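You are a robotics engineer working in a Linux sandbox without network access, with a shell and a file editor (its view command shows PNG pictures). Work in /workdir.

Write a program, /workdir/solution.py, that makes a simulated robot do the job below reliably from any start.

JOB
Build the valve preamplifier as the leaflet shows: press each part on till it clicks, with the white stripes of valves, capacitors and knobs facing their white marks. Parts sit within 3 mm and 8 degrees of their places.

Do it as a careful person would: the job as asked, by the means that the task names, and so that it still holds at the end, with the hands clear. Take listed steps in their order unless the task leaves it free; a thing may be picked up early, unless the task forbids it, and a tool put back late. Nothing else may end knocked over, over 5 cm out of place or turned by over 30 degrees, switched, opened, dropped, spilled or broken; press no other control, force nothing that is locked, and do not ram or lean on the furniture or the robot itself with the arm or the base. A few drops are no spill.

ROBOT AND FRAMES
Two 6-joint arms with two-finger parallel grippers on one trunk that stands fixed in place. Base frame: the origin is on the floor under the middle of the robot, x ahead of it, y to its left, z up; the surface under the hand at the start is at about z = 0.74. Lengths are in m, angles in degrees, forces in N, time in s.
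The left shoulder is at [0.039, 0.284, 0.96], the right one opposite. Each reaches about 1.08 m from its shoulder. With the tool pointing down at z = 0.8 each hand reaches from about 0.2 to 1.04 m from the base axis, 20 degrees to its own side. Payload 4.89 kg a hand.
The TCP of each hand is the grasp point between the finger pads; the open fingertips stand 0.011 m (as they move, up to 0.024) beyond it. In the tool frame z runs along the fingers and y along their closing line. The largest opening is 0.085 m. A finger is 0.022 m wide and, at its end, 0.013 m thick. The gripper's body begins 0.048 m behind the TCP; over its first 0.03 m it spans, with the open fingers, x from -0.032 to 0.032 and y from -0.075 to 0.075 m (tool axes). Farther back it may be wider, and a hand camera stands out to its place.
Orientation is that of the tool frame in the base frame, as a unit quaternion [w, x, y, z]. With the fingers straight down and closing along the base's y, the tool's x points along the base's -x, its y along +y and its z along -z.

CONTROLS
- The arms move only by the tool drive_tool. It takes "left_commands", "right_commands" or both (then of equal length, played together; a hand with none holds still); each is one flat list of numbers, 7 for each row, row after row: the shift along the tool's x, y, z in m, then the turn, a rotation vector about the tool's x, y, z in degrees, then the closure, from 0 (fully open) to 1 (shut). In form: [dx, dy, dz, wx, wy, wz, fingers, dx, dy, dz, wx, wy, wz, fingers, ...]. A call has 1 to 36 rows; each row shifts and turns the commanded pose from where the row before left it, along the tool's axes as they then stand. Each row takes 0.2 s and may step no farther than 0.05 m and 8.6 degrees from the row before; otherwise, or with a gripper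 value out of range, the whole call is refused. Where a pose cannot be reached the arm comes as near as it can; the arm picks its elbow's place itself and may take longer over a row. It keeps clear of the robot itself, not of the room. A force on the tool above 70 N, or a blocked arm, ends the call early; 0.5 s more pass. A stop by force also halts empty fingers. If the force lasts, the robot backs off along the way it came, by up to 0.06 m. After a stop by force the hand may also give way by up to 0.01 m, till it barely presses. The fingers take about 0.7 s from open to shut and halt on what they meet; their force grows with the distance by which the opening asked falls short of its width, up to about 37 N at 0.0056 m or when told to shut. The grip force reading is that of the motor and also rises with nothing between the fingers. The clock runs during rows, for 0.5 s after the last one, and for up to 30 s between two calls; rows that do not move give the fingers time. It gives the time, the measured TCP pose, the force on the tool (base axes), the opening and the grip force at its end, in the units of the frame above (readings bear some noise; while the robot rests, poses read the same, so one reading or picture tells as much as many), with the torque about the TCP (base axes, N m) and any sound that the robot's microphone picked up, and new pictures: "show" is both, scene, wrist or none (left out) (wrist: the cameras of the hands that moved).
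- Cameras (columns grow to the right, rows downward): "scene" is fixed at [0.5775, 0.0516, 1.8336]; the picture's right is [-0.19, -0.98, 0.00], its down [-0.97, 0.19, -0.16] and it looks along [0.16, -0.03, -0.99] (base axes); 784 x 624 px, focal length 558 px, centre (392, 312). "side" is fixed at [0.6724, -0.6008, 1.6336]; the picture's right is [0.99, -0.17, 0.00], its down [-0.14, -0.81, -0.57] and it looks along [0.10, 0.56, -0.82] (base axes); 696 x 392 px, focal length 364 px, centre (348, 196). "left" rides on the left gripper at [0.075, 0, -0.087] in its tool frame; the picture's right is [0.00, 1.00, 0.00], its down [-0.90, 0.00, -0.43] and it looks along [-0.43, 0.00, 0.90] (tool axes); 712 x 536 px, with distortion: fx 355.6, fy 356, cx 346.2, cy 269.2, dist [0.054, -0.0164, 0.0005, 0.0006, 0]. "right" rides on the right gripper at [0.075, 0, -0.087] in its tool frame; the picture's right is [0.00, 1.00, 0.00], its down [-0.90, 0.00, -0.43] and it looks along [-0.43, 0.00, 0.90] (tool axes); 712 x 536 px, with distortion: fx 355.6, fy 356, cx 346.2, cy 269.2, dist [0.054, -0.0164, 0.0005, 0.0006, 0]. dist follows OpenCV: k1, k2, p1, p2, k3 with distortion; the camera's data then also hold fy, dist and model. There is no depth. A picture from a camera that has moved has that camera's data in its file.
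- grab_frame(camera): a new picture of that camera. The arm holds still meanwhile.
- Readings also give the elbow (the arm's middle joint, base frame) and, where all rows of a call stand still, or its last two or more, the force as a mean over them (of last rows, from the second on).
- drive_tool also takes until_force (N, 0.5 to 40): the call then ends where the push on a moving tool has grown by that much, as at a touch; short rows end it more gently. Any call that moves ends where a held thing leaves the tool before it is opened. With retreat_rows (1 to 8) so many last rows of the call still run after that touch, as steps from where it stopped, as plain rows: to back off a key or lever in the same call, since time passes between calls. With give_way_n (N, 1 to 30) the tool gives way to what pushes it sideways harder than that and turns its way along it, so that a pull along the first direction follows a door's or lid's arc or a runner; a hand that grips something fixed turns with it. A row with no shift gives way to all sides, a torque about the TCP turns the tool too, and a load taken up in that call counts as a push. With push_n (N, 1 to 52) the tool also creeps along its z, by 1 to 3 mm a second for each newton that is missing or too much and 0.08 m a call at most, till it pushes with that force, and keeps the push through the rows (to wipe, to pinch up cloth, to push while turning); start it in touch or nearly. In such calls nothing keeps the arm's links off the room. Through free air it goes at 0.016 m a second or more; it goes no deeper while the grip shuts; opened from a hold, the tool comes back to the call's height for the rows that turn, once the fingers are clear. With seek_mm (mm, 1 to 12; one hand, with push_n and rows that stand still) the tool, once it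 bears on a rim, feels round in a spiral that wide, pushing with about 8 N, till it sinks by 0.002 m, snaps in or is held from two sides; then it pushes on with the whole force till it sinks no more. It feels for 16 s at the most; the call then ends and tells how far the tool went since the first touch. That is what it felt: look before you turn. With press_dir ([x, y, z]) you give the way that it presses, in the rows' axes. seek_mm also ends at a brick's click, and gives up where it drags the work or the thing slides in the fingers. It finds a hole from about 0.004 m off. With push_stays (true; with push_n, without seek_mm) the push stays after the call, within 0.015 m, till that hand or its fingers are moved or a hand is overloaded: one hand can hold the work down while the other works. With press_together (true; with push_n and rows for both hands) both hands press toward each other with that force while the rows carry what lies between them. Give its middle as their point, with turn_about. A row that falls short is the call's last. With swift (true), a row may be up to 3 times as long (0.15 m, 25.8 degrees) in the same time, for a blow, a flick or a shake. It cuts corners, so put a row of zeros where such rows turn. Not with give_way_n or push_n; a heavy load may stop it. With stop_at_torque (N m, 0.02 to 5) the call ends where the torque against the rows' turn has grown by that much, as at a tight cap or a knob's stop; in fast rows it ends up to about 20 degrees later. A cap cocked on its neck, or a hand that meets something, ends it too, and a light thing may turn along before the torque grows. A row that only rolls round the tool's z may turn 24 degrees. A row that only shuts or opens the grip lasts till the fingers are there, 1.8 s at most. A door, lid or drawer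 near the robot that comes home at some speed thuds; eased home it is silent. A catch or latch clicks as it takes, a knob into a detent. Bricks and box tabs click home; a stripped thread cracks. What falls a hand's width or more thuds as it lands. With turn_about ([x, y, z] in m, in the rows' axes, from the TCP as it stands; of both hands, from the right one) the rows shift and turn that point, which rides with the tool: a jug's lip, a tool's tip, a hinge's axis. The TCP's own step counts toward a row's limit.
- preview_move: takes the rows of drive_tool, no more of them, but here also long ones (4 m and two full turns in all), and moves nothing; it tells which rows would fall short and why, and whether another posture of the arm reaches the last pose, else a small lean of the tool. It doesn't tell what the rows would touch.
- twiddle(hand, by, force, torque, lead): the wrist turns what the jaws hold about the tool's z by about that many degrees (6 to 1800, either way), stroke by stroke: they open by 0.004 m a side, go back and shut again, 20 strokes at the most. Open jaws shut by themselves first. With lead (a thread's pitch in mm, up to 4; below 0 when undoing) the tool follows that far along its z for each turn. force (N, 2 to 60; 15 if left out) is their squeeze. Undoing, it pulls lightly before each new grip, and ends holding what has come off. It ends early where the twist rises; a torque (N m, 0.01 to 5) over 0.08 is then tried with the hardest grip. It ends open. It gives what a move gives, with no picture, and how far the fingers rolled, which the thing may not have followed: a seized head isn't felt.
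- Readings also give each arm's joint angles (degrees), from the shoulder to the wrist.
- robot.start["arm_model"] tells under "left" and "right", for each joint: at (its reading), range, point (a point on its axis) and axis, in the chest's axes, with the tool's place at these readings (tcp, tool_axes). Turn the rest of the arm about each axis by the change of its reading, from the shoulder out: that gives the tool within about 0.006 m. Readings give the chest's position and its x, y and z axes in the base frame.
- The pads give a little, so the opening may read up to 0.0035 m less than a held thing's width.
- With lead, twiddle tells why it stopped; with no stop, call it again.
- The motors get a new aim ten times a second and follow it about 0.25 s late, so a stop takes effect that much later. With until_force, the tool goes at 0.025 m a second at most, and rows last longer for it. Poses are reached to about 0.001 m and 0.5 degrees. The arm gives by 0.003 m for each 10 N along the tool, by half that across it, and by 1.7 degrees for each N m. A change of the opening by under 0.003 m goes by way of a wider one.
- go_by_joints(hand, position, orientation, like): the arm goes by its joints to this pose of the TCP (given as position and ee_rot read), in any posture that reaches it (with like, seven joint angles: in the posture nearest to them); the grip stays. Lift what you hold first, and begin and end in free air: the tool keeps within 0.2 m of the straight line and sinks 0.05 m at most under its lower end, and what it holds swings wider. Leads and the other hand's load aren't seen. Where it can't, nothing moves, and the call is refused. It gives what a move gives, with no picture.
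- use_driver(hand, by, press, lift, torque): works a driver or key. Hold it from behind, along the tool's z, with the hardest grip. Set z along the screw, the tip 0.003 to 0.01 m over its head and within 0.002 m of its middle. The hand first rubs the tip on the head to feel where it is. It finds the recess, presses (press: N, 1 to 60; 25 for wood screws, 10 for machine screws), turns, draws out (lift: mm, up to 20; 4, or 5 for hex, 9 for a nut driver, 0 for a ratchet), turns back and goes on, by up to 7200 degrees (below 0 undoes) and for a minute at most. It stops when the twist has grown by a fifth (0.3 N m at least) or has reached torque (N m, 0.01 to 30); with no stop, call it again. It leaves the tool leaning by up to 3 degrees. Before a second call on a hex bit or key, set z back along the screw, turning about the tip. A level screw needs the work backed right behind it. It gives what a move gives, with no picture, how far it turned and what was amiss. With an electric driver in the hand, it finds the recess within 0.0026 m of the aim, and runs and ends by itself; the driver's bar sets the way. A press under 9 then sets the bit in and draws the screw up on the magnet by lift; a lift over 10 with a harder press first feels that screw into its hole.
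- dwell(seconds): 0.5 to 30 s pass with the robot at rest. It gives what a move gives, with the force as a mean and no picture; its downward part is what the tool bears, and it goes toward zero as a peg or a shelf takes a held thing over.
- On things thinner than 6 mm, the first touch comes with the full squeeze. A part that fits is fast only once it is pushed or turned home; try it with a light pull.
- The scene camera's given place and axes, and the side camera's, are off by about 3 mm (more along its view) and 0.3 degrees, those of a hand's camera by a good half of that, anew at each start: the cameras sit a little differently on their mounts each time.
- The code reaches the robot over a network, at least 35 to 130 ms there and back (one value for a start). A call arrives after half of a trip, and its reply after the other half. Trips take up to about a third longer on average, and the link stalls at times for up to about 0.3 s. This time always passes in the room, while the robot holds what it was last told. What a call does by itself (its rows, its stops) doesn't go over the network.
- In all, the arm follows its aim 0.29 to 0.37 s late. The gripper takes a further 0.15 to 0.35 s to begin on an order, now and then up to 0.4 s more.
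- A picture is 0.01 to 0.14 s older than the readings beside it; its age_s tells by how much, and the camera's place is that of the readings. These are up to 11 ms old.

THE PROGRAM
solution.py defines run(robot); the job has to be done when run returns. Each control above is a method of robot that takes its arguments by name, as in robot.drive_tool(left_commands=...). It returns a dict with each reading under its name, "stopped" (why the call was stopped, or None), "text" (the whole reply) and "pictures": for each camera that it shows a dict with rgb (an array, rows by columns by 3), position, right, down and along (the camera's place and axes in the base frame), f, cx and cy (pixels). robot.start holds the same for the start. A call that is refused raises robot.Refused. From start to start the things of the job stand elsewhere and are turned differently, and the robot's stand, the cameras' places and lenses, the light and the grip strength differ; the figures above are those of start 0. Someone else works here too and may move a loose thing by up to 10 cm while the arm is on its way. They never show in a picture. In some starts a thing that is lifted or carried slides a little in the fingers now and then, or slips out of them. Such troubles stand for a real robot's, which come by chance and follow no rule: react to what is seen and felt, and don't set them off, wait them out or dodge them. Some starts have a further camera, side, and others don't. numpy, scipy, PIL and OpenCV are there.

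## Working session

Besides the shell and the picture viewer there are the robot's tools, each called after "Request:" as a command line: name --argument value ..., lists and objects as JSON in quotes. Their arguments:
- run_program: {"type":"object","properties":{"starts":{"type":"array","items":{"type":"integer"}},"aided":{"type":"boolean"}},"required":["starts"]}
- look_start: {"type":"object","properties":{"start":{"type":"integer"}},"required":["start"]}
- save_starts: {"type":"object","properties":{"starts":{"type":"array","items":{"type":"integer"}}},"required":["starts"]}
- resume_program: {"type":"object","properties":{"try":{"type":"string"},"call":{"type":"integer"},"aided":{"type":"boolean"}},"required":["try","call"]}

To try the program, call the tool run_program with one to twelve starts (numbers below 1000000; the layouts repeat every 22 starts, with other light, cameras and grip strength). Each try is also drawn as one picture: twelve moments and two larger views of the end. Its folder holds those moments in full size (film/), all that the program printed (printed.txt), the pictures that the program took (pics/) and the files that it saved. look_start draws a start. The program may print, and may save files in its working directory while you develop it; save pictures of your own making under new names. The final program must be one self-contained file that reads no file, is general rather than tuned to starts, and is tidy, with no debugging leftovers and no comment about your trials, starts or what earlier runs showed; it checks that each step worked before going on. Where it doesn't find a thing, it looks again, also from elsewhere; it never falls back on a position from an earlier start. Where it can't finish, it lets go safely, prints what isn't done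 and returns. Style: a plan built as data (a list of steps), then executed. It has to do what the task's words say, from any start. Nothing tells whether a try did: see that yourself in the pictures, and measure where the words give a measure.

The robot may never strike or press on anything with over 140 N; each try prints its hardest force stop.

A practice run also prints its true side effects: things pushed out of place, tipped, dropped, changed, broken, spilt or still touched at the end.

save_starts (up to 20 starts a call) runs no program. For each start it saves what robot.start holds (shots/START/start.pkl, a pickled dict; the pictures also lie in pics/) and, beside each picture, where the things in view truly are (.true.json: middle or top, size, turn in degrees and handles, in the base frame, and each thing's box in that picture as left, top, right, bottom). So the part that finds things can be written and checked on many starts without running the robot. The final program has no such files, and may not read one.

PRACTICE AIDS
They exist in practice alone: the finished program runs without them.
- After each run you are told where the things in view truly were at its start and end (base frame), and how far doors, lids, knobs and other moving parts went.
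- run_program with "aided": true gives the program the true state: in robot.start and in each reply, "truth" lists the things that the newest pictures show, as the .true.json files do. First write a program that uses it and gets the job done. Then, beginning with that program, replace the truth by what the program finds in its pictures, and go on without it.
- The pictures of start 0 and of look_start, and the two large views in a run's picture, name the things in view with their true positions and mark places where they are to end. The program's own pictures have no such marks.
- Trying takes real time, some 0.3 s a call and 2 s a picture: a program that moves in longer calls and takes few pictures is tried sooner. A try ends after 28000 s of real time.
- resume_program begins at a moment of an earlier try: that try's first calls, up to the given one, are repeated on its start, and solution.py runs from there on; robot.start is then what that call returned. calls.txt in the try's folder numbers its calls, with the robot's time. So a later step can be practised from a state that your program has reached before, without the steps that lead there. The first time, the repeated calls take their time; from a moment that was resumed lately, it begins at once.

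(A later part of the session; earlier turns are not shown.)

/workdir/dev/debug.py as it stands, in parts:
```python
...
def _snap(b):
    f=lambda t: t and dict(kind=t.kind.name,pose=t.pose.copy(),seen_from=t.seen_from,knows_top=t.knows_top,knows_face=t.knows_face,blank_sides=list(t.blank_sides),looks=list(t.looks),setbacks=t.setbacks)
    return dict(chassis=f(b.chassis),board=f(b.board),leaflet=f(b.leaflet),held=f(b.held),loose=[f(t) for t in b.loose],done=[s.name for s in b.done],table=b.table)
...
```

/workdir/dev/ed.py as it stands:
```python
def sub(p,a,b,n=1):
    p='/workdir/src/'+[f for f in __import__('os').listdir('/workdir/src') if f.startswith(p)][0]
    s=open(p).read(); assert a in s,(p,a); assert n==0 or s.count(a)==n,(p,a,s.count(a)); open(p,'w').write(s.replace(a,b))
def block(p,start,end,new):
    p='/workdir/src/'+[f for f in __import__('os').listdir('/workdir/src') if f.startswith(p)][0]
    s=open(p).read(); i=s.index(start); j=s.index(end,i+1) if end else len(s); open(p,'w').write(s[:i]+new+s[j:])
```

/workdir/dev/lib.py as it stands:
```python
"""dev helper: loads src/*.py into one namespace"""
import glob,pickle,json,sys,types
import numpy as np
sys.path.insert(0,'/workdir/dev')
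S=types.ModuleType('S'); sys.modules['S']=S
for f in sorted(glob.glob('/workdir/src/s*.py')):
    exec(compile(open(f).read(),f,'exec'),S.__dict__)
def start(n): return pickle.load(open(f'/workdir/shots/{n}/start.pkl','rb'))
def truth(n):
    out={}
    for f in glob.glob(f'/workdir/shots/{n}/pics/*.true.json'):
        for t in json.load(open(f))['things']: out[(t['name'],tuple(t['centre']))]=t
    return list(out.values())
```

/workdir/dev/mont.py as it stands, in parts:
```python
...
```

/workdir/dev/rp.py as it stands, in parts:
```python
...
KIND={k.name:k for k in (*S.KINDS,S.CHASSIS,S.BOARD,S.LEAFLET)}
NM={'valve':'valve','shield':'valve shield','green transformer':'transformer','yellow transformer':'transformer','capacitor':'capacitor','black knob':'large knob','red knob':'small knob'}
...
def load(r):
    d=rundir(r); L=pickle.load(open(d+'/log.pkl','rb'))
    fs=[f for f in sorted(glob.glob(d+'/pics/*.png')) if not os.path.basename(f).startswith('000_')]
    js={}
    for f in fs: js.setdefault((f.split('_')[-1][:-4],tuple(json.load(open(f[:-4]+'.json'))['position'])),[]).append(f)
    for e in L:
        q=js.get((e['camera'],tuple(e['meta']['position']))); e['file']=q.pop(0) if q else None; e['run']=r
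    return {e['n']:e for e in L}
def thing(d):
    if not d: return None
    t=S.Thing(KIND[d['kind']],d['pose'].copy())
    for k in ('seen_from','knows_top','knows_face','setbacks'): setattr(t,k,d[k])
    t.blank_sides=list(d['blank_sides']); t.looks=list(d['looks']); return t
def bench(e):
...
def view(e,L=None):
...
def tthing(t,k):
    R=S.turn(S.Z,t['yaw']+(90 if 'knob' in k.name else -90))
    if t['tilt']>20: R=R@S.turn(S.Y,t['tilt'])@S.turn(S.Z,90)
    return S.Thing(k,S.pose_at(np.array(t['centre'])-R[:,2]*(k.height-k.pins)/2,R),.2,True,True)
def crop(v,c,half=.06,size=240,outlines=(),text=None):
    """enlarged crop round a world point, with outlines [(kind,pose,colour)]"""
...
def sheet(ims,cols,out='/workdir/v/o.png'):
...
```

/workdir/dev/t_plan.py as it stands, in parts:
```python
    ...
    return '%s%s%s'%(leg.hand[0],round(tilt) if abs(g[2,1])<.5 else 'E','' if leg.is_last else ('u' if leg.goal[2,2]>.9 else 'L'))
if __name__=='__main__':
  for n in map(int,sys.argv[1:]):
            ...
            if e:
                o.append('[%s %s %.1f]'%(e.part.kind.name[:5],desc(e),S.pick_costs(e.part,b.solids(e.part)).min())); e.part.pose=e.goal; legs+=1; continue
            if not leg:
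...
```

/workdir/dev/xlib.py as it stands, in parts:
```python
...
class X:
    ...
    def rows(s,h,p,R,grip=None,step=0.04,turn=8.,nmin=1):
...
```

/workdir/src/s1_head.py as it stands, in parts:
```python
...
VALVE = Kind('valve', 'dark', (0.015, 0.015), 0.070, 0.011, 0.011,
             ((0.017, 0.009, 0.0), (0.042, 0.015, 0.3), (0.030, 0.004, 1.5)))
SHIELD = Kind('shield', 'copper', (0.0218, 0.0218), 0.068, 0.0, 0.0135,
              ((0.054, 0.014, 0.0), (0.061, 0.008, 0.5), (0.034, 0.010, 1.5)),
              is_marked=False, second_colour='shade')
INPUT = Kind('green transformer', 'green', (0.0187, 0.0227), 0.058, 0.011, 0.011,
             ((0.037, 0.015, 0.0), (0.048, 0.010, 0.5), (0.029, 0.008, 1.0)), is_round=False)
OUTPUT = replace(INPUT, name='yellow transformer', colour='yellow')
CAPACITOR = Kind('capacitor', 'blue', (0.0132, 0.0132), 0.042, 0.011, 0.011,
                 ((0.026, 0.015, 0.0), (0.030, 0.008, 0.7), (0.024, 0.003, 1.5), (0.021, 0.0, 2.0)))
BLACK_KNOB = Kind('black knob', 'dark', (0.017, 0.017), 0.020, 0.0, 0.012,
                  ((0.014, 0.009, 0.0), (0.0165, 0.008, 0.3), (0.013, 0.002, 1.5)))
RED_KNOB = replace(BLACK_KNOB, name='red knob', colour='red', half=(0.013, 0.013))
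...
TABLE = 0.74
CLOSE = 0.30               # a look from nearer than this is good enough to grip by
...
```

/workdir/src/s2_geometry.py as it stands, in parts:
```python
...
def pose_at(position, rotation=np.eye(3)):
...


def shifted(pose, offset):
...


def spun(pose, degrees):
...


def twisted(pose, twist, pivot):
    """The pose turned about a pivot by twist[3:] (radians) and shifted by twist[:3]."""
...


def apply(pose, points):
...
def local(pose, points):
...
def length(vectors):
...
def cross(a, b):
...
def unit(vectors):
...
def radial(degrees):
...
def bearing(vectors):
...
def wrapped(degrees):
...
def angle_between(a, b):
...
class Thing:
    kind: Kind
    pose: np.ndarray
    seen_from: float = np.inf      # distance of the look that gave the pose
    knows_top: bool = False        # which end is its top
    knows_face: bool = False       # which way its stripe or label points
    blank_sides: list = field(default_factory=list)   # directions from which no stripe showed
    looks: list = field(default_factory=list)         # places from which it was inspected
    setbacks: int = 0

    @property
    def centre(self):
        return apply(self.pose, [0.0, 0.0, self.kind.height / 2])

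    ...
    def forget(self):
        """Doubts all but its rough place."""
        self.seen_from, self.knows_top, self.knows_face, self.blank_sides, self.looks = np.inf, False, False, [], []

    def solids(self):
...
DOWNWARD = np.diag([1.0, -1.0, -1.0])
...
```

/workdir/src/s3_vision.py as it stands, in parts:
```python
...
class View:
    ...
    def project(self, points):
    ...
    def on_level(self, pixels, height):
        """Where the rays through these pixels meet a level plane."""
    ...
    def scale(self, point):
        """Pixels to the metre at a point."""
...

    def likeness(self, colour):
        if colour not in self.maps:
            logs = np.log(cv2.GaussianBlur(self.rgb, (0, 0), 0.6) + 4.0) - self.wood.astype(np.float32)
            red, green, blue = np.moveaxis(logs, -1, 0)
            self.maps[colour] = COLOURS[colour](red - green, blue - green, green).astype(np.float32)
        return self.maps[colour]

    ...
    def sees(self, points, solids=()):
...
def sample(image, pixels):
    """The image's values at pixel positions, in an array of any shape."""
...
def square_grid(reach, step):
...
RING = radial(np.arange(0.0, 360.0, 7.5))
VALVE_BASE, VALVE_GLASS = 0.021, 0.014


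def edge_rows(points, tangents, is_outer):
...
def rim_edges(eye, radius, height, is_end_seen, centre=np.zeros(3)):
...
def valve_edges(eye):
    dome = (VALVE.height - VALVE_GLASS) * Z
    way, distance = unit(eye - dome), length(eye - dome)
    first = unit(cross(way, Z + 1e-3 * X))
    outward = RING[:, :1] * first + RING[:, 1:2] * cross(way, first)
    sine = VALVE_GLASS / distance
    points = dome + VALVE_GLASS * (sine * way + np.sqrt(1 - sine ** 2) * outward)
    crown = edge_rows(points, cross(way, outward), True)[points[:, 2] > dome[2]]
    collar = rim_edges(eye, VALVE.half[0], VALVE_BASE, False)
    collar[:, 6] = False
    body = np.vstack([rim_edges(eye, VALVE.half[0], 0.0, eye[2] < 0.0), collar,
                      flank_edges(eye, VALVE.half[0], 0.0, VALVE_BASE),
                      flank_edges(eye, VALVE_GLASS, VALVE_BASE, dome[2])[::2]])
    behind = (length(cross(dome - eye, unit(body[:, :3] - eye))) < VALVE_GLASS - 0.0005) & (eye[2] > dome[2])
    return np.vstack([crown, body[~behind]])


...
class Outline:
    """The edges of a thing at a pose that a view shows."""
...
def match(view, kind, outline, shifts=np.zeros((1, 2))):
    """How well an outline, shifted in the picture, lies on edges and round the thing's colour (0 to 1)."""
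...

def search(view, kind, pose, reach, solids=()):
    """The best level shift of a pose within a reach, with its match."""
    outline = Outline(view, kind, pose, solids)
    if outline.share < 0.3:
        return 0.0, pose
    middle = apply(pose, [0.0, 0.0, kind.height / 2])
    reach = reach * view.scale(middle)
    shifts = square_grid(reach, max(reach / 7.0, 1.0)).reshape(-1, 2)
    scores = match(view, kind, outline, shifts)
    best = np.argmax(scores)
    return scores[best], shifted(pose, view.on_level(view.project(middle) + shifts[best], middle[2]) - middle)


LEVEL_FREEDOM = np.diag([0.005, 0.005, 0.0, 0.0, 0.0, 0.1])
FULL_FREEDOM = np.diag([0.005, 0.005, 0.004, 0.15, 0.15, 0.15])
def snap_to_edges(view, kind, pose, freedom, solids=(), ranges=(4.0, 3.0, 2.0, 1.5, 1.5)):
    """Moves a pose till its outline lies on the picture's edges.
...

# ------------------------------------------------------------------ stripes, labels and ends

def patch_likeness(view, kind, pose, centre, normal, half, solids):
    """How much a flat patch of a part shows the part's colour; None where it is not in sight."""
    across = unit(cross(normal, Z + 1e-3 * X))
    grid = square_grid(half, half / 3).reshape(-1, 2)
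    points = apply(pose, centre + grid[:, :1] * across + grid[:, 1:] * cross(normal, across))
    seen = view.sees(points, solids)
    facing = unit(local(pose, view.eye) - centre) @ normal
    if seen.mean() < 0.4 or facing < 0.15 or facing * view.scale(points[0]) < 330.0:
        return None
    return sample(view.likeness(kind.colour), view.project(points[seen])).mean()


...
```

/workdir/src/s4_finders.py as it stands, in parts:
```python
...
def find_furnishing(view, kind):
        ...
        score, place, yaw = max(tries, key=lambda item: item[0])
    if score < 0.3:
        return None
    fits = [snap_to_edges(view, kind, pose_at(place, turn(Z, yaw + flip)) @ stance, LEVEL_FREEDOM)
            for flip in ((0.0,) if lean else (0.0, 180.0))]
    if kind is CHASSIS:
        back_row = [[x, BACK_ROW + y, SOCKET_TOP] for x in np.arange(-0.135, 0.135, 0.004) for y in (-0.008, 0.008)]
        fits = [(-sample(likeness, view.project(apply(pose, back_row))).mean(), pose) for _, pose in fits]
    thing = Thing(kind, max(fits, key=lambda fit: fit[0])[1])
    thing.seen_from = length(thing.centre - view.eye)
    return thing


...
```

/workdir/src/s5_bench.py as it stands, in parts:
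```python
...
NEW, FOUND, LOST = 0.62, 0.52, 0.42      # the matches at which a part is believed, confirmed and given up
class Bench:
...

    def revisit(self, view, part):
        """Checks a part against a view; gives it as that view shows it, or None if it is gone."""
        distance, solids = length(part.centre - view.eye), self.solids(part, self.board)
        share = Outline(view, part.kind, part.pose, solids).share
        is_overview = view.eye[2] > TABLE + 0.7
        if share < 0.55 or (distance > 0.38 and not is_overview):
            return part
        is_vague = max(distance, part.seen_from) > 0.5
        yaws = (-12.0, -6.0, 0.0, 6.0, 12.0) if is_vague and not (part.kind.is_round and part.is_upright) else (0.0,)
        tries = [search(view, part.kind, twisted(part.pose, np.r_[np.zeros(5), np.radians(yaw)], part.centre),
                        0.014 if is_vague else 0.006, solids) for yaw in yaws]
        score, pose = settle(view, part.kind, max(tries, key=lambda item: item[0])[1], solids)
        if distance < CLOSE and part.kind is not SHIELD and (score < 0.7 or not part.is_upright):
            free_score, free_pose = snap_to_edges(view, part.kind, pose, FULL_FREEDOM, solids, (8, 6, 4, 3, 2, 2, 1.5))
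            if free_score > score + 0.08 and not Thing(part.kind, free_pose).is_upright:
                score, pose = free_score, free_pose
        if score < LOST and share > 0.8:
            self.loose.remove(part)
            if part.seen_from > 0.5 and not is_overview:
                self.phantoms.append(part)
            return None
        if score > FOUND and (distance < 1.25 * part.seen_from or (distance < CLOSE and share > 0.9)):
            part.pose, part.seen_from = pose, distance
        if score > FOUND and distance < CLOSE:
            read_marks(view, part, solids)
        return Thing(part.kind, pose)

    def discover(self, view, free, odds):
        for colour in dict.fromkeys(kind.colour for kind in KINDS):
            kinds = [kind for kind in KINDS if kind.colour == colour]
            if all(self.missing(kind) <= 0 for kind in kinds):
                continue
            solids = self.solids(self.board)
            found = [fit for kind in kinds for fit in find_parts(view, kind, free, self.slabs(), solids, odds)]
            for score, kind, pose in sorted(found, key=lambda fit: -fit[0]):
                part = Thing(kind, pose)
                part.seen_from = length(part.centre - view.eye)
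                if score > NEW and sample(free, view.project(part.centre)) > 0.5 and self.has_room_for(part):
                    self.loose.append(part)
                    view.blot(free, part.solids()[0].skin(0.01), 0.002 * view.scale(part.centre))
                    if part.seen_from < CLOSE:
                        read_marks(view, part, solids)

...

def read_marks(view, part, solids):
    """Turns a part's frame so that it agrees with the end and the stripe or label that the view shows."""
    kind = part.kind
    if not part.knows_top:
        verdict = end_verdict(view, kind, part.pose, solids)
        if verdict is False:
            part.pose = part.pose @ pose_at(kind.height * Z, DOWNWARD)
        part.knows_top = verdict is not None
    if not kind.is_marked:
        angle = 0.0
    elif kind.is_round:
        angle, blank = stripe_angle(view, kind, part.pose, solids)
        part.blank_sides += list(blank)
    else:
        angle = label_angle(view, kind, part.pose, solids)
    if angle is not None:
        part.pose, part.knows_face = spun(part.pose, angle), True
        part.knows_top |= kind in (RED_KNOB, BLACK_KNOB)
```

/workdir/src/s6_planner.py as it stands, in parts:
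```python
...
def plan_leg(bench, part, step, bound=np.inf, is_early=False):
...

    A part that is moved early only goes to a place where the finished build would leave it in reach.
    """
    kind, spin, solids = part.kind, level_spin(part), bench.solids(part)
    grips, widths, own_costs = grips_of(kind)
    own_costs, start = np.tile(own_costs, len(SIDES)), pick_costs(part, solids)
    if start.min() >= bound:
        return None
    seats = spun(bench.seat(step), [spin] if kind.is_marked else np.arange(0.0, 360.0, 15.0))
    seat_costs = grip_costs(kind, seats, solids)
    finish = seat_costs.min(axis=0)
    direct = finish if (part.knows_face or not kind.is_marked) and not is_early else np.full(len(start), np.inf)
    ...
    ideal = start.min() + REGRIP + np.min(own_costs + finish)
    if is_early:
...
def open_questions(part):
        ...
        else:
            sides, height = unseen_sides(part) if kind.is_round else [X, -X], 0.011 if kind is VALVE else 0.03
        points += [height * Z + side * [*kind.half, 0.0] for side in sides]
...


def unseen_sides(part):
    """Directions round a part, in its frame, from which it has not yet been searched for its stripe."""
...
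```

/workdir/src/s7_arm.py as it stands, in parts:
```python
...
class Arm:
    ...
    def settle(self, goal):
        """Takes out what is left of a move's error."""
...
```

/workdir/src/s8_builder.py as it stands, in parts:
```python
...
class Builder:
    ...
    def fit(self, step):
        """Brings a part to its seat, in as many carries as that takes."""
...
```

View /workdir/v/o.png

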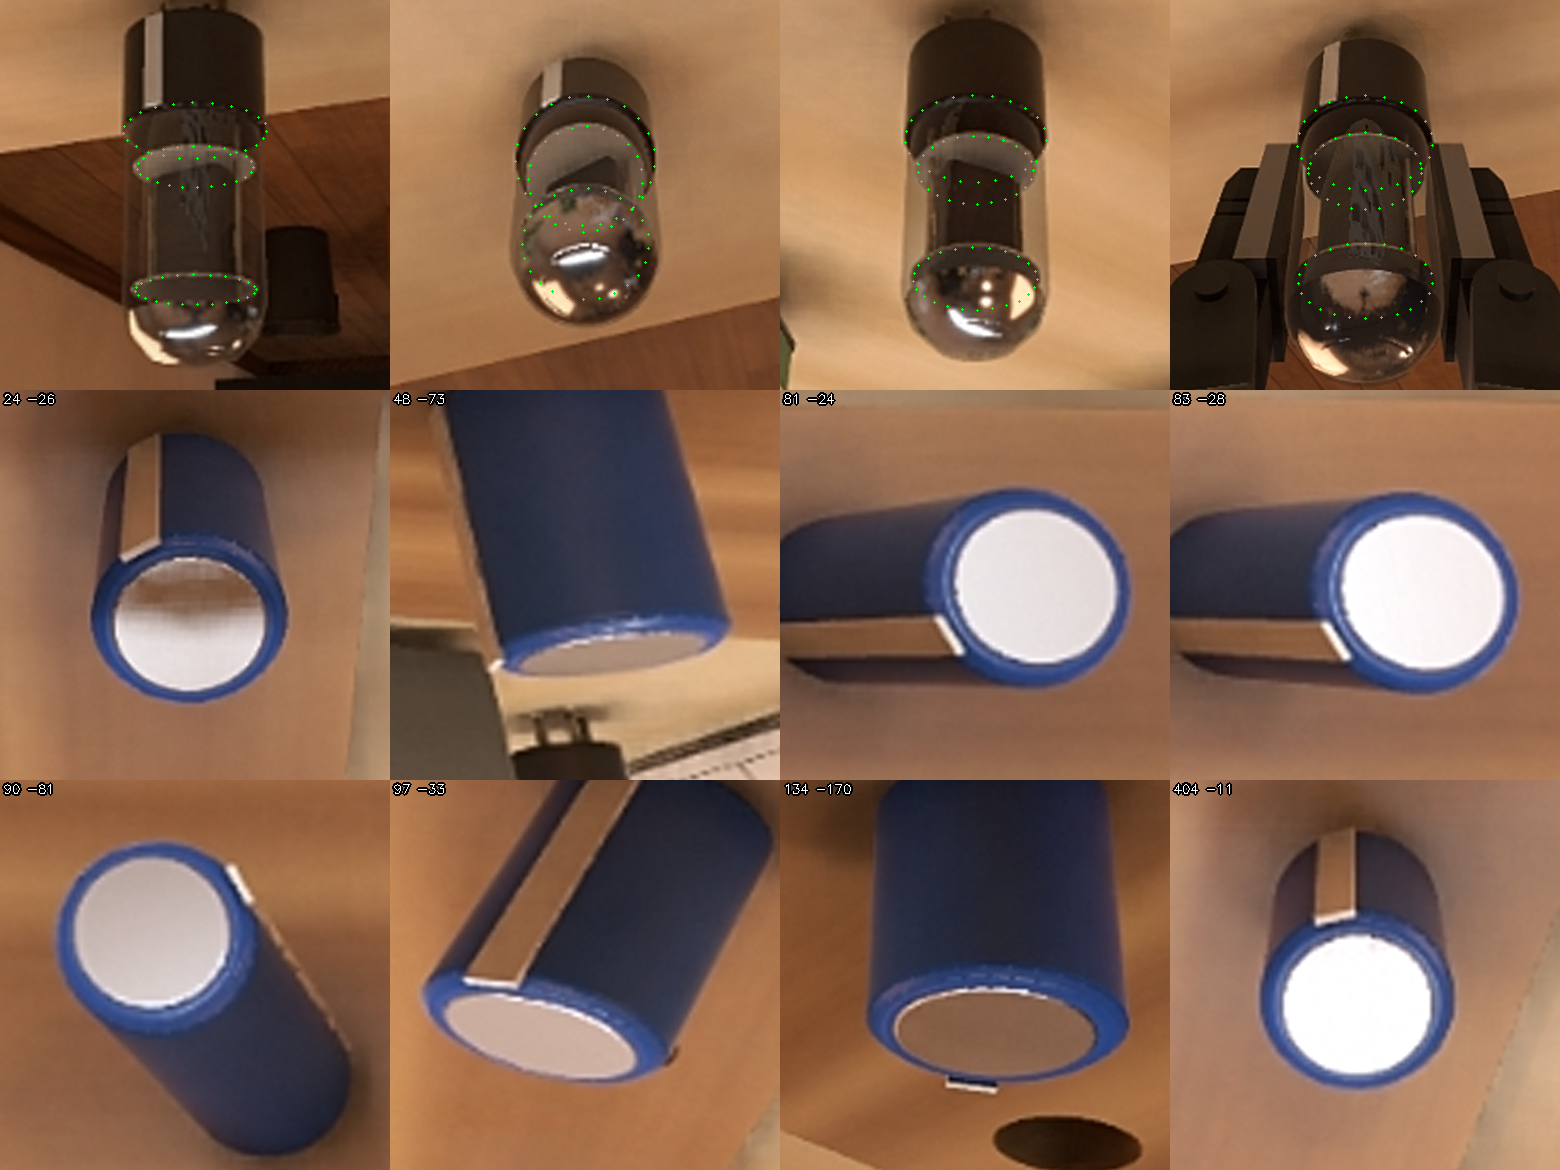

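```bash
cd /workdir; python3 - <<'E'
import sys; sys.path.insert(0,'dev')
from ed import *
sub('s3',"""    collar = rim_edges(eye, VALVE.half[0], VALVE_BASE, False)
    collar[:, 6] = False
    body = np.vstack([rim_edges(eye, VALVE.half[0], 0.0, eye[2] < 0.0), collar,
""","""    collars = np.vstack([rim_edges(eye, radius, height, False) for radius, height in VALVE_RINGS])
    collars[:, 6] = False
    body = np.vstack([rim_edges(eye, VALVE.half[0], 0.0, eye[2] < 0.0), collars,
""")
sub('s3',"""VALVE_BASE, VALVE_GLASS = 0.021, 0.014
""","""VALVE_BASE, VALVE_GLASS = 0.021, 0.014
VALVE_RINGS = ((0.015, VALVE_BASE), (0.012, 0.029), (0.012, 0.055))     # the base's top and the two mica discs
""")
sub('s3',"""    behind = (length(cross(dome - eye, unit(body[:, :3] - eye))) < VALVE_GLASS - 0.0005) & (eye[2] > dome[2])
""","""    behind = (length(cross(dome + 0.003 * Z - eye, unit(body[:, :3] - eye))) < VALVE_GLASS - 0.003) & (eye[2] > dome[2])
""")
sub('s3',"""    def likeness(self, colour):""","""    def spread(self, point):
        \"\"\"How loosely the view fixes a place on a level: the covariance of its x and y.\"\"\"
        way = unit(point - self.eye)
        ahead = unit(way[:2])
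        return (0.004 * length(point - self.eye)) ** 2 * (np.eye(2) + (1.0 / (way[2] ** 6 + 1e-3) - 1.0) * np.outer(ahead, ahead))

    def likeness(self, colour):""")
block('s3',"def search(view","LEVEL_FREEDOM =",'''def strangeness(offsets, spread):
    """How many standard deviations long level offsets are."""
    return np.sqrt(np.sum((offsets[..., :2] @ np.linalg.inv(spread)) * offsets[..., :2], axis=-1))


def search(view, kind, pose, reach, solids=(), spread=None):
    """The best level shift of a pose within a reach, with its match. With a spread, likely shifts are favoured."""
    outline = Outline(view, kind, pose, solids)
    if outline.share < 0.3:
        return 0.0, pose
    middle = apply(pose, [0.0, 0.0, kind.height / 2])
    span = reach * view.scale(middle)
    shifts = square_grid(span, max(span / (7.0 if spread is None else 14.0), 1.0)).reshape(-1, 2)
    offsets = view.on_level(view.project(middle) + shifts, middle[2]) - middle
    shifts, offsets = (rows[length(offsets) < 1.5 * reach] for rows in (shifts, offsets))
    scores = match(view, kind, outline, shifts)
    if spread is not None:
        scores -= np.minimum(0.006 * strangeness(offsets, spread) ** 2, 0.1)
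    return scores.max(), shifted(pose, offsets[scores.argmax()])


''')
block('s3',"def patch_likeness",None,'''def patch_pixels(view, pose, centre, normal, half, solids):
    """Where a flat patch of a part shows; None if it is not in good sight."""
    across = unit(cross(normal, Z + 1e-3 * X))
    grid = square_grid(1.0, 0.25).reshape(-1, 2) * half
    points = apply(pose, centre + grid[:, :1] * across + grid[:, 1:] * cross(normal, across))
    seen = view.sees(points, solids)
    facing = unit(local(pose, view.eye) - centre) @ normal
    if seen.mean() < 0.4 or facing < 0.15 or facing * view.scale(points[0]) < 330.0:
        return None
    return view.project(points[seen])


def end_verdict(view, kind, pose, solids):
    """Whether the pose has the part's top at the right end: True, False or None."""
    if kind in (VALVE, SHIELD):
        return True
    if kind in (RED_KNOB, BLACK_KNOB):
        return None
    for centre, normal in ((kind.height * Z, Z), (0.0 * Z, -Z)):
        pixels = patch_pixels(view, pose, centre, normal, 0.007, solids)
        likeness = 0.3 if pixels is None else sample(view.likeness(kind.colour), pixels).mean()
        if abs(likeness - 0.3) > 0.12:
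            is_coloured_end = (normal[2] < 0) if kind is CAPACITOR else (normal[2] > 0)
            return bool(likeness > 0.3) == is_coloured_end
    return None


def label_angle(view, kind, pose, solids):
    """By how much a transformer's pose must spin to face its label, or None."""
    for side in (1.0, -1.0):
        patches = [patch_pixels(view, pose, side * kind.half[0] * X + height * Z, side * X, (0.012, half), solids)
                   for height, half in ((0.031, 0.007), (0.011, 0.002), (0.049, 0.002))]
        if all(pixels is not None for pixels in patches):
            middle, *ends = (np.log(np.percentile(sample(view.rgb, pixels)[:, 2], 70) + 12.0) for pixels in patches)
            if middle - max(ends) > 0.25 or middle - np.mean(ends) < 0.15:
                return 0.0 if (middle - max(ends) > 0.25) == (side > 0) else 180.0
    return None


def stripe_tracks(view, kind):
    """Where a round part's white mark may show: radii, heights, its width, a picture in which it
    stands out, and the share of the track that may fail to show it."""
    radius, logs = kind.half[0], np.log(view.rgb + 12.0)
    if kind is VALVE:
        return [(np.full(8, radius + 0.0003), np.linspace(0.003, VALVE_BASE - 0.003, 8), 0.0046, logs[..., 1], 0.34)]
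    if kind is CAPACITOR:
        warmth = logs[..., 0] - logs[..., 2] - view.wood[0] + view.wood[2]
        return [(np.full(8, radius + 0.0007), np.linspace(0.004, kind.height - 0.004, 8), 0.0056,
                 2.0 * np.clip(warmth, -0.7, -0.35).astype(np.float32), 0.34),
                (np.linspace(radius - 0.0004, radius + 0.0017, 8), np.full(8, kind.height - 0.0007), 0.0056, logs.min(axis=2), 0.8)]
    return [(np.linspace(0.4 * radius, radius - 0.0015, 8), np.full(8, kind.height + 0.0004), 0.0025, logs[..., 1], 0.34)]


def stripe_angle(view, kind, pose, solids):
    """By how much a round part's pose must spin to face its stripe, or None; and the directions seen to be blank."""
    eye, angles = local(pose, view.eye), np.arange(0.0, 360.0, 1.5)
    blank = np.zeros(len(angles), bool)
    for radii, heights, width, picture, misses in stripe_tracks(view, kind):
        is_on_top = heights[0] == heights[-1]
        lateral = np.array([-0.5 * width - 0.0016, -0.25 * width, 0.0, 0.25 * width, 0.5 * width + 0.0016])
        around = radial(angles[:, None, None] + np.degrees(lateral / radii[:, None]))
        points = around * radii[:, None, None] + heights[:, None, None] * Z
        facing = np.sum(unit(eye - points) * (Z if is_on_top else around), axis=-1)
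        world = apply(pose, points)
        pixels = view.project(world)
        seen = np.all(view.sees(world, solids) & (facing > (0.4 if is_on_top else 0.12)), axis=2)
        seen &= length(pixels[:, :, 3] - pixels[:, :, 1]) > 1.0
        values = sample(picture, pixels)
        contrast = values[..., 1:4].mean(axis=2) - values[..., [0, 4]].max(axis=2)
        count = seen.sum(axis=1)
        ordered = np.sort(np.where(seen, contrast, np.inf), axis=1)
        score = np.where(count >= 3, ordered[np.arange(len(angles)), (misses * count).astype(int)], 0.0)
        peak, offsets = np.argmax(score), np.arange(-12, 13)
        if score[peak] > 0.3:
            weights = np.maximum(score[(peak + offsets) % len(angles)] - 0.3 * score[peak], 0.0)
            return angles[peak] + 1.5 * (weights @ offsets) / weights.sum(), []
        if not is_on_top:
            blank |= (count >= 4) & (np.median(facing[..., 2], axis=1) > 0.3)
    return None, list(radial(angles[blank]) @ pose[:3, :3].T)
''')
sub('s2',"""    seen_from: float = np.inf      # distance of the look that gave the pose
""","""    seen_from: float = np.inf      # distance of the nearest look at it
    spread: np.ndarray = field(default_factory=lambda: 0.005 ** 2 * np.eye(2))     # covariance of its x and y
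""")
sub('s2',"""        self.seen_from, self.knows_top, self.knows_face, self.blank_sides, self.looks = np.inf, False, False, [], []
""","""        self.seen_from, self.spread = np.inf, 0.005 ** 2 * np.eye(2)
        self.knows_top, self.knows_face, self.blank_sides, self.looks = False, False, [], []
""")
block('s5',"    def revisit(self, view, part)","    def discover(",'''    def revisit(self, view, part):
        """Checks a part against a view; gives it as that view shows it, or None if it is gone."""
        kind, distance, solids = part.kind, length(part.centre - view.eye), self.solids(part, self.board)
        share = Outline(view, kind, part.pose, solids).share
        is_overview = view.eye[2] > TABLE + 0.7
        if share < 0.55 or (distance > 0.38 and not is_overview):
            return part
        spread = part.spread + view.spread(part.centre) + 0.001 ** 2 * np.eye(2)
        is_vague = max(distance, part.seen_from) > 0.5 and not (kind.is_round and part.is_upright)
        tries = [search(view, kind, twisted(part.pose, np.r_[np.zeros(5), np.radians(yaw)], part.centre), 0.012, solids, spread)
                 for yaw in ((-12.0, -6.0, 0.0, 6.0, 12.0) if is_vague else (0.0,))]
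        score, pose = settle(view, kind, max(tries, key=lambda item: item[0])[1], solids)
        if distance < CLOSE and (score < FOUND or not part.is_upright):
            free_score, free_pose = snap_to_edges(view, kind, pose, FULL_FREEDOM, solids, (8, 6, 4, 3, 2, 2, 1.5))
            if free_score > max(score + 0.08, 0.75) and not Thing(kind, free_pose).is_upright:
                score, pose = free_score, free_pose
        if score < LOST and share > 0.8:
            self.loose.remove(part)
            if part.seen_from > 0.5 and not is_overview:
                self.phantoms.append(part)
            return None
        shown = Thing(kind, pose, distance, view.spread(part.centre) / share ** 4)
        if score > FOUND and not is_overview:
            if strangeness(shown.centre - part.centre, spread) > 4.0 and share > 0.8:
                part.forget()
            blend(part, shown)
            if distance < CLOSE:
                read_marks(view, part, pose, solids)
        return shown

''')
sub('s5',"""                part = Thing(kind, pose)
                part.seen_from = length(part.centre - view.eye)
""","""                part = Thing(kind, pose)
                part.seen_from, part.spread = length(part.centre - view.eye), view.spread(part.centre)
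""")
sub('s5',"read_marks(view, part, solids)\n\n    def has","read_marks(view, part, pose, solids)\n\n    def has")
block('s5',"def read_marks",None,'''def blend(part, shown):
    """Moves a part toward where a view shows it, as far as that view is the surer."""
    gain = part.spread @ np.linalg.inv(part.spread + shown.spread)
    centre = part.centre + np.r_[gain @ (shown.centre - part.centre)[:2], 0.0]
    if shown.seen_from < 1.25 * part.seen_from:
        part.pose, centre[2] = shown.pose, shown.centre[2]
    part.pose = shifted(part.pose, centre - part.centre)
    part.spread = part.spread - gain @ part.spread + 0.0005 ** 2 * np.eye(2)
    part.seen_from = min(part.seen_from, shown.seen_from)


def read_marks(view, part, pose, solids):
    """Turns a part's frame so that it agrees with the end and the stripe or label that the view shows at this pose."""
    kind = part.kind
    if not part.knows_top:
        verdict = end_verdict(view, kind, pose, solids)
        if verdict is False:
            part.pose, pose = (frame @ pose_at(kind.height * Z, DOWNWARD) for frame in (part.pose, pose))
        part.knows_top = verdict is not None
    if not kind.is_marked:
        angle = 0.0
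    elif kind.is_round:
        angle, blank = stripe_angle(view, kind, pose, solids)
        part.blank_sides += blank
    else:
        angle = label_angle(view, kind, pose, solids)
    if angle is not None:
        part.pose, part.knows_face = spun(part.pose, angle), True
        part.knows_top |= kind in (RED_KNOB, BLACK_KNOB)
''')
sub('s4',"""    thing = Thing(kind, max(fits, key=lambda fit: fit[0])[1])
    thing.seen_from = length(thing.centre - view.eye)
    return thing
""","""    return Thing(kind, max(fits, key=lambda fit: fit[0])[1], length(place - view.eye))
""")
E
sed -i 's/setbacks=t.setbacks)/setbacks=t.setbacks,spread=t.spread)/' dev/debug.py
sed -i "s/    t.blank_sides=list(d\['blank_sides'\])/    t.spread=d.get('spread',t.spread); t.blank_sides=list(d['blank_sides'])/" dev/rp.py
sed -i 's/t\.pose=e\.goal/t.pose=e.goal/; s/,\.2,True,True)/,.2,knows_top=True,knows_face=True)/' dev/rp.py dev/t_plan.py
cd dev; cat > t_loc.py <<'E'
from rp import *
def cases(r,maxd=.36):
    L=load(r); seen=set()
    for n,e in L.items():
        if e['camera']=='scene' or not e['truth']: continue
        key=tuple(np.round(e['meta']['position'],2))
        if key in seen: continue
        seen.add(key)
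        v=view(e,L); b=bench(e)
        if e['arm']['load'] is not None:
            if not b.held: continue
            v.screens+=S.Thing(b.held.kind,e['arm']['pose']@e['arm']['load']).solids()
        parts=[]
        for t in e['truth']:
            ks=[k for k in S.KINDS if NM[k.name]==t['name']]
            if not ks or t['centre'][2]>.79 or t['centre'][2]<.7: continue
            if len(ks)>1: ks=[min((p for p in b.loose if p.kind in ks),key=lambda p:S.length(p.centre-t['centre']),default=S.Thing(ks[0],np.eye(4))).kind]
            th=tthing(t,ks[0]); th.t=t
            if b.held and S.length(th.centre-e['arm']['pose'][:3,3])<.04: continue
            if t['tilt']<3:
                z=[.74+th.kind.pins,.756]; th.pose[2,3]=min(z,key=lambda a:abs(a-th.pose[2,3])) if th.kind is not S.CAPACITOR else .756
            elif abs(t['tilt']-90)<3 and th.kind.is_round and th.centre[2]<.765: th.pose[2,3]=.74+th.kind.half[0]
            parts.append(th)
        for th in parts:
            b.loose=list(parts)
            if S.length(th.centre-v.eye)<maxd:
                so=b.solids(th,b.board); sh=S.Outline(v,th.kind,th.pose,so).share
                if sh>.55: yield n,v,b,th,so,sh
if __name__=='__main__':
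    res={}; rng=np.random.default_rng(0); T=0
    for r in map(int,sys.argv[1:]):
      for n,v,b,th,so,sh in cases(r):
        k=th.kind; p=S.Thing(k,S.shifted(th.pose,np.r_[rng.normal(0,.004,2).clip(-.008,.008),0]),1.1)
        if not k.is_round: p.pose=S.spun(p.pose,rng.choice([0,180])+rng.normal(0,4))
        else: p.pose=S.spun(p.pose,rng.uniform(0,360))
        b.loose[b.loose.index(th)]=p; t0=time.time(); shown=b.revisit(v,p); T+=time.time()-t0
        el=90-S.angle_between(v.eye-th.centre,S.Z); d=S.length(v.eye-th.centre)
        if shown is None: print(r,n,k.name,'LOST el %.0f d %.2f sh %.2f'%(el,d,sh)); continue
        E=1000*S.length(shown.centre-th.centre); z=S.strangeness(p.centre-th.centre,p.spread+.0007**2*np.eye(2))
        ya=S.angle_between(p.pose[:3,0],th.pose[:3,0]) if p.knows_face and k.is_marked and th.is_upright else np.nan
        vis=k.is_marked and d<.3 and th.is_upright and (k is not S.VALVE or S.unit(S.local(th.pose,v.eye))[0]>.45)
        res.setdefault(k.name,[]).append((E,ya,(vis and not p.knows_face)))
        if z>3 or ya>5 or (p.knows_face and k.is_marked and not th.is_upright) or p.is_upright!=th.is_upright or p.seen_from>1: print(r,n,k.name,'el %.0f d %.2f sh %.2f err %.1f z %.1f yaw %.0f'%(el,d,sh,E,z,ya),p.knows_face,p.is_upright,'notfound' if p.seen_from>1 else '')
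    for k,E in res.items(): E=np.array(E,float); print(k,len(E),'err50/90/max',np.percentile(E[:,0],[50,90,100]).round(1),'yaw n',np.isfinite(E[:,1]).sum(),np.nanpercentile(E[:,1],[50,90]).round(1) if np.isfinite(E[:,1]).any() else '','unread',int(E[:,2].sum()))
    print(T)
E
python3 t_loc.py 8
```

```text
8 18 green transformer el 50 d 0.17 sh 1.00 err 1.2 z 0.6 yaw 180 True True 
8 18 capacitor el 57 d 0.19 sh 1.00 err 1.2 z 0.9 yaw nan True False 
8 90 capacitor el 56 d 0.26 sh 1.00 err 1.6 z 1.1 yaw 6 True True 
8 99 green transformer el 40 d 0.12 sh 0.60 err 2.0 z 0.4 yaw nan False True notfound
8 134 green transformer el 57 d 0.16 sh 0.66 err 0.7 z 0.4 yaw 179 True True 
8 137 capacitor el 22 d 0.21 sh 0.56 err 4.3 z 0.9 yaw nan False True notfound
8 340 black knob el 45 d 0.17 sh 1.00 err 1.6 z 0.8 yaw 6 True True 
8 500 black knob el 45 d 0.30 sh 1.00 err 1.2 z 0.3 yaw 6 True True 
valve 31 err50/90/max [ 1.4  3.6 16. ] yaw n 6 [1.3 2.5] unread 0
shield 25 err50/90/max [1.8 2.8 3.2] yaw n 0  unread 0
red knob 17 err50/90/max [1.3 1.8 2.3] yaw n 13 [1.1 2.5] unread 1
black knob 22 err50/90/max [1.3 2.3 3.2] yaw n 12 [2.3 5.6] unread 0
green transformer 13 err50/90/max [1.2 3.4 3.5] yaw n 4 [ 91.2 179.6] unread 4
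capacitor 31 err50/90/max [1.5 3.4 7.2] yaw n 8 [1.6 3.4] unread 3
yellow transformer 4 err50/90/max [2.  2.7 2.9] yaw n 2 [0.9 1.2] unread 2
19.546114683151245
```

```bash
cd /workdir/dev; python3 - <<'E'
from t_loc import *
ims=[]
for n,v,b,th,so,sh in cases(8,.45):
    if th.kind.is_round or sh<.7: continue
    f=S.unit(S.local(th.pose,v.eye))[0]
    if abs(f)>.25: ims.append(crop(v,th.centre,.05,190,[],'%d side %.1f'%(n,f)))
sheet(ims[:16],8)
E
```

```text
(no output)
```

View /workdir/v/o.png

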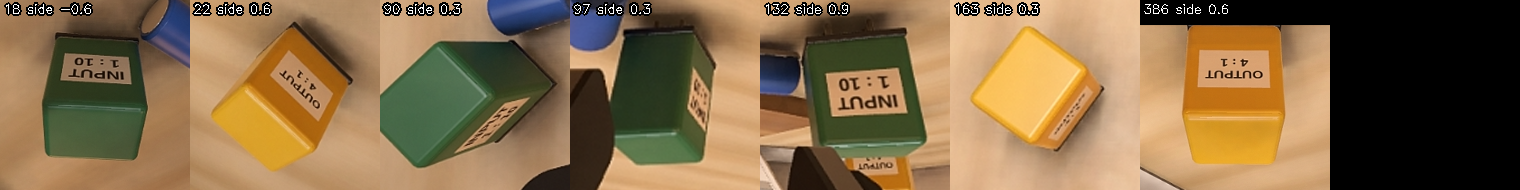

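```bash
cd /workdir; python3 - <<'E'
import sys; sys.path.insert(0,'dev')
from ed import *
block('s3',"def label_angle","def stripe_tracks","")
block('s3',"def patch_pixels","def stripe_tracks",'''def end_verdict(view, kind, pose, solids):
    """Whether the pose has the part's top at the right end: True, False or None."""
    if kind in (VALVE, SHIELD):
        return True
    for height, normal in ((kind.height, Z), (0.0, -Z)) if kind.pins else ():
        points = apply(pose, height * Z + np.pad(square_grid(0.007, 0.00175).reshape(-1, 2), ((0, 0), (0, 1))))
        seen, facing = view.sees(points, solids), unit(local(pose, view.eye) - height * Z) @ normal
        if seen.mean() > 0.4 and facing > max(0.15, 330.0 / view.scale(points[0])):
            likeness = sample(view.likeness(kind.colour), view.project(points[seen])).mean()
            if abs(likeness - 0.3) > 0.12:
                is_coloured_end = (height == 0.0) == (kind is CAPACITOR)
                return bool(likeness > 0.3) == is_coloured_end
    return None


def pointer_slant(view, kind, pose):
    """The angle between a knob's x and its pointer, which lies nearly along it."""
    along, across = np.linspace(0.42 * kind.half[0], kind.half[0] - 0.0025, 12), np.linspace(-0.003, 0.003, 31)
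    points = along[:, None, None] * X + across[:, None] * Y + (kind.height + 0.0004) * Z
    values = sample(view.rgb, view.project(apply(pose, points)))[..., 1]
    weights = np.maximum(values - (0.4 * values.max(axis=1) + 0.6 * np.percentile(values, 25, axis=1))[:, None], 1e-6)
    slope = np.polyfit(along, weights @ across / weights.sum(axis=1), 1, w=weights.sum(axis=1))[0]
    return np.clip(np.degrees(slope), -12.0, 12.0)


''')
sub('s3',"""            return angles[peak] + 1.5 * (weights @ offsets) / weights.sum(), []
""","""            angle = angles[peak] + 1.5 * (weights @ offsets) / weights.sum()
            return angle + (0.0 if kind.pins else 0.7 * pointer_slant(view, kind, spun(pose, angle))), []
""")
sub('s3',"stripes, labels and ends","stripes and ends")
block('s5',"    if not kind.is_marked:\n","    if angle is not None:",'''    angle, blank = stripe_angle(view, kind, pose, solids) if kind.is_marked else (0.0, [])
    part.blank_sides += blank
''')
sub('s5',"the end and the stripe or label that","the end and the stripe that")
sub('s1',"(0.029, 0.008, 1.0)), is_round=False)","(0.029, 0.008, 1.0)), is_round=False, is_marked=False)")
sub('s2',"which way its stripe or label points","which way its stripe points")
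sub('s6',"[spin] if kind.is_marked else np.arange(0.0, 360.0, 15.0))","[spin] if kind.is_marked else np.arange(0.0, 360.0, 15.0 if kind.is_round else 180.0))")
sub('s6',"unseen_sides(part) if kind.is_round else [X, -X], 0.011","unseen_sides(part), 0.011")
E
cd dev; sed -i "s/if z>3 or ya>5/if z>3 or ya>4/" t_loc.py; python3 t_loc.py 8; python3 - <<'E'
from rp import *
L=load(8)
for n,e in L.items():
    if e['arm'] and e['arm']['load'] is not None and e['bench']['held']:
        k=KIND[e['bench']['held']['kind']]
        if not k.is_marked: continue
        v=view(e,L); p=e['arm']['pose']@e['arm']['load']; a,_=S.stripe_angle(v,k,p,())
        t=min([t for t in e['truth'] if t['name']==NM[k.name]],key=lambda t:S.length(p[:3,3]-t['centre']))
        true=S.wrapped(t['yaw']+(90 if 'knob' in k.name else -90)-S.bearing(p[:3,0]))
        if a is not None: print(n,k.name,'measured %.1f true %.1f'%(S.wrapped(a),true),'' if k.pins else 'slant %.1f'%S.pointer_slant(v,k,S.spun(p,a)))
E
```

```text
8 18 capacitor el 57 d 0.19 sh 1.00 err 1.2 z 0.9 yaw nan True False 
8 20 yellow transformer el 80 d 0.17 sh 1.00 err 1.0 z 0.8 yaw nan True False 
8 90 capacitor el 56 d 0.26 sh 1.00 err 1.6 z 1.1 yaw 6 True True 
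8 99 green transformer el 40 d 0.12 sh 0.60 err 2.0 z 0.4 yaw nan False True notfound
8 137 capacitor el 22 d 0.21 sh 0.56 err 4.3 z 0.9 yaw nan False True notfound
valve 31 err50/90/max [ 1.4  3.6 16. ] yaw n 6 [1.3 2.5] unread 0
shield 25 err50/90/max [1.8 2.8 3.2] yaw n 0  unread 0
red knob 17 err50/90/max [1.3 1.8 2.3] yaw n 13 [0.5 1. ] unread 1
black knob 22 err50/90/max [1.3 2.3 3.2] yaw n 12 [0.6 1.6] unread 0
green transformer 13 err50/90/max [1.2 3.4 3.5] yaw n 0  unread 0
capacitor 31 err50/90/max [1.5 3.4 7.2] yaw n 8 [1.6 3.4] unread 3
yellow transformer 4 err50/90/max [2.  2.7 2.9] yaw n 0  unread 0
16.997511386871338
105 valve measured 0.9 true 0.4 
108 valve measured -1.2 true -0.0 
144 valve measured 1.0 true -1.2 
147 valve measured -1.6 true -0.5 
409 capacitor measured 3.5 true -1.6 
412 capacitor measured 0.9 true -1.7 
489 red knob measured 1.7 true -1.5 slant -1.6
492 red knob measured -2.9 true -3.5 slant 0.2
504 red knob measured 0.5 true -0.1 slant -0.2
507 red knob measured -1.3 true 0.2 slant 0.8
524 black knob measured -1.1 true -0.0 slant 1.4
527 black knob measured -1.6 true 0.3 slant 1.9
541 black knob measured -0.1 true -0.8 slant -0.6
544 black knob measured -2.0 true -1.6 slant 0.9
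```

```bash
cd /workdir; python3 - <<'E'
import sys; sys.path.insert(0,'dev')
from ed import *
block('s3',"            likeness = sample(view.likeness(kind.colour), view.project(points[seen])).mean()","    return None\n\n\ndef pointer",'''            underside = sample(view.likeness('blue' if kind is CAPACITOR else 'dark'), view.project(points[seen])).mean()
            if abs(underside - 0.3) > 0.12:
                return bool(underside > 0.3) == (height == 0.0)
''')
E
cd dev; python3 - <<'E'
from t_loc import *
ims=[]; old=S.stripe_tracks
for n,v,b,th,so,sh in cases(8,.3):
    if th.kind is not S.CAPACITOR: continue
    p=S.Thing(th.kind,th.pose,1.1); b.loose[b.loose.index(th)]=p; shown=b.revisit(v,p); pose=shown.pose
    if S.end_verdict(v,th.kind,pose,so) is False: pose=pose@S.pose_at(.042*S.Z,S.DOWNWARD)
    out=[]
    for i in (0,1):
        S.stripe_tracks=lambda v,k:old(v,k)[i:i+1]; a,_=S.stripe_angle(v,th.kind,pose,so); S.stripe_tracks=old
        out.append(None if a is None else round(S.wrapped(S.bearing(S.spun(pose,a)[:3,0])-S.bearing(th.pose[:3,0])),1) if th.is_upright else ('lying',round(S.angle_between(S.spun(pose,a)[:3,0],S.Z))))
    print(n,out,end='; ')
    if not th.is_upright and any(out) or th.is_upright and out==[None,None]: ims.append(crop(v,th.centre,.035,300,[(th.kind,pose,(0,255,0))],str(n)))
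sheet(ims,5)
E
```

```text
18 [None, ('lying', 11)]; 24 [None, None]; 24 [None, np.float64(1.8)]; 48 [None, None]; 81 [None, np.float64(0.1)]; 83 [None, np.float64(0.8)]; 90 [None, None]; 90 [None, np.float64(5.7)]; 97 [None, np.float64(-0.8)]; 134 [None, None]; 134 [None, None]; 137 [None, None]; 137 [None, None]; 165 [None, np.float64(1.8)]; 371 [None, None]; 375 [None, None]; 404 [None, None]; 404 [None, np.float64(1.1)]; 421 [None, None]; 
```

View /workdir/v/o.png

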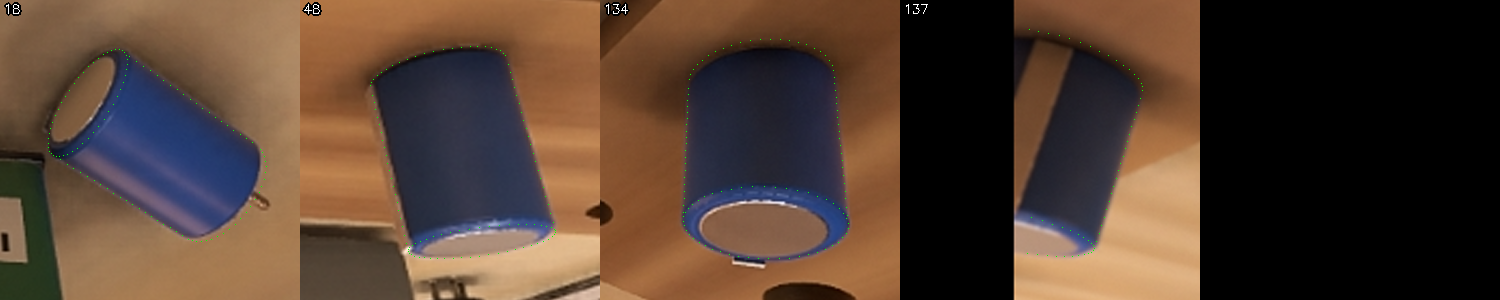

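```bash
cd /workdir/dev; python3 - <<'E'
from t_loc import *
np.set_printoptions(linewidth=200,precision=2,suppress=True)
for n,v,b,th,so,sh in cases(8,.3):
    if th.kind is not S.CAPACITOR or n not in (18,24,97,134,404): continue
    pose=S.settle(v,th.kind,th.pose,so)[1]
    logs=np.log(v.rgb+12); w=logs[...,0]-logs[...,2]-v.wood[0]+v.wood[2]
    if th.is_upright:
        print(n,'side',S.sample(w.astype(np.float32),v.project(S.apply(pose,S.radial(np.arange(-30,31,5))*.0139+.02*S.Z))),v.wood)
        print(n,'rim',np.array([S.sample(logs.min(axis=2),v.project(S.apply(pose,S.radial(np.arange(-30,31,5))*r+.0413*S.Z))) for r in np.linspace(.0128,.016,8)]).max(0))
        a=S.stripe_tracks(v,th.kind)[0]; print(a[3].dtype,a[3].min(),a[3].max())
E
```

```text
24 side [-0.81 -0.78 -0.75 -0.51 -0.11  0.1   0.1   0.07 -0.04 -0.   -0.33 -0.32 -0.26] [5.15 4.88 4.53]
24 rim [3.99 3.96 3.96 4.04 4.78 4.83 4.83 4.83 4.98 5.06 4.38 4.53 4.52]
float32 -1.4 -0.7
97 side [-0.84 -0.79 -0.78 -0.57 -0.05  0.14  0.13  0.12 -0.02 -0.23 -0.52 -0.44 -0.3 ] [5.3  5.03 4.69]
97 rim [3.91 3.9  3.9  4.56 4.85 4.35 4.37 4.49 4.49 4.52 4.52 4.62 4.63]
float32 -1.4 -0.7
134 side [-1.02 -1.04 -1.05 -1.06 -1.02 -1.03 -1.04 -1.05 -0.99 -0.95 -0.92 -0.9  -0.93] [5.16 4.88 4.51]
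134 rim [4.66 4.64 4.65 4.68 4.74 4.66 4.75 4.69 4.64 4.66 4.68 4.71 4.66]
float32 -1.4 -0.7
404 side [-0.59 -0.6  -0.59 -0.45 -0.15  0.08  0.08  0.09 -0.06 -0.17 -0.4  -0.42 -0.44] [5.27 5.   4.66]
404 rim [4.22 4.19 4.16 4.12 5.42 5.31 5.21 5.25 5.35 4.46 4.17 4.25 4.31]
float32 -1.4 -0.7
```

```bash
cd /workdir; python3 - <<'E'
import sys; sys.path.insert(0,'dev')
from ed import *
block('s3',"def stripe_tracks","def stripe_angle",'''def stripe_tracks(view, kind, pose):
    """Where a round part's white mark may show: radii, heights, its width, a picture in which it
    stands out, and the share of the track that may fail to show it."""
    radius, logs = kind.half[0], np.log(view.rgb + 12.0)
    if kind is VALVE:
        return [(np.full(8, radius + 0.0003), np.linspace(0.003, VALVE_BASE - 0.003, 8), 0.0046, logs[..., 1], 0.34)]
    if kind is CAPACITOR:
        without_gloss = (1.0 - view.likeness('blue')) * (logs[..., 0] - view.wood[0] + 1.2).astype(np.float32)
        side = np.full(8, radius + 0.0007), np.linspace(0.004, kind.height - 0.004, 8), 0.0056, without_gloss, 0.34
        end = radius + np.linspace(-0.0004, 0.0028, 12), np.full(12, kind.height - 0.0007), 0.0056, logs.min(axis=2), 0.85
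        return [side, end] if pose[2, 2] > 0.98 else [side]
    return [(np.linspace(0.4 * radius, radius - 0.0015, 8), np.full(8, kind.height + 0.0004), 0.0025, logs[..., 1], 0.34)]


''')
sub('s3',"in stripe_tracks(view, kind):","in stripe_tracks(view, kind, pose):")
E
cd dev; python3 - <<'E'
from t_loc import *
ims=[]; old=S.stripe_tracks
for n,v,b,th,so,sh in cases(8,.3):
    if th.kind is not S.CAPACITOR: continue
    p=S.Thing(th.kind,th.pose,1.1); b.loose[b.loose.index(th)]=p; shown=b.revisit(v,p); pose=shown.pose
    if S.end_verdict(v,th.kind,pose,so) is False: pose=pose@S.pose_at(.042*S.Z,S.DOWNWARD)
    out=[]
    for i in (0,1):
        S.stripe_tracks=lambda v,k,p:old(v,k,p)[i:i+1]; a,_=S.stripe_angle(v,th.kind,pose,so); S.stripe_tracks=old
        out.append(None if a is None else round(float(S.wrapped(S.bearing(S.spun(pose,a)[:3,0])-S.bearing(th.pose[:3,0]))),1) if th.is_upright else ('lying',round(S.angle_between(S.spun(pose,a)[:3,0],S.Z))))
    print(n,'U' if th.is_upright else 'L',out,end='; ')
E
```

```text
18 L [None, None]; 24 L [None, None]; 24 U [0.4, 1.3]; 48 U [None, None]; 81 U [0.4, -0.7]; 83 U [0.3, -0.6]; 90 L [None, None]; 90 U [None, 5.6]; 97 U [0.4, -2.5]; 134 L [None, None]; 134 U [None, None]; 137 L [None, None]; 137 U [None, None]; 165 U [None, 1.8]; 371 L [None, None]; 375 L [None, None]; 404 L [None, None]; 404 U [0.7, 1.1]; 421 L [None, None]; 
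```

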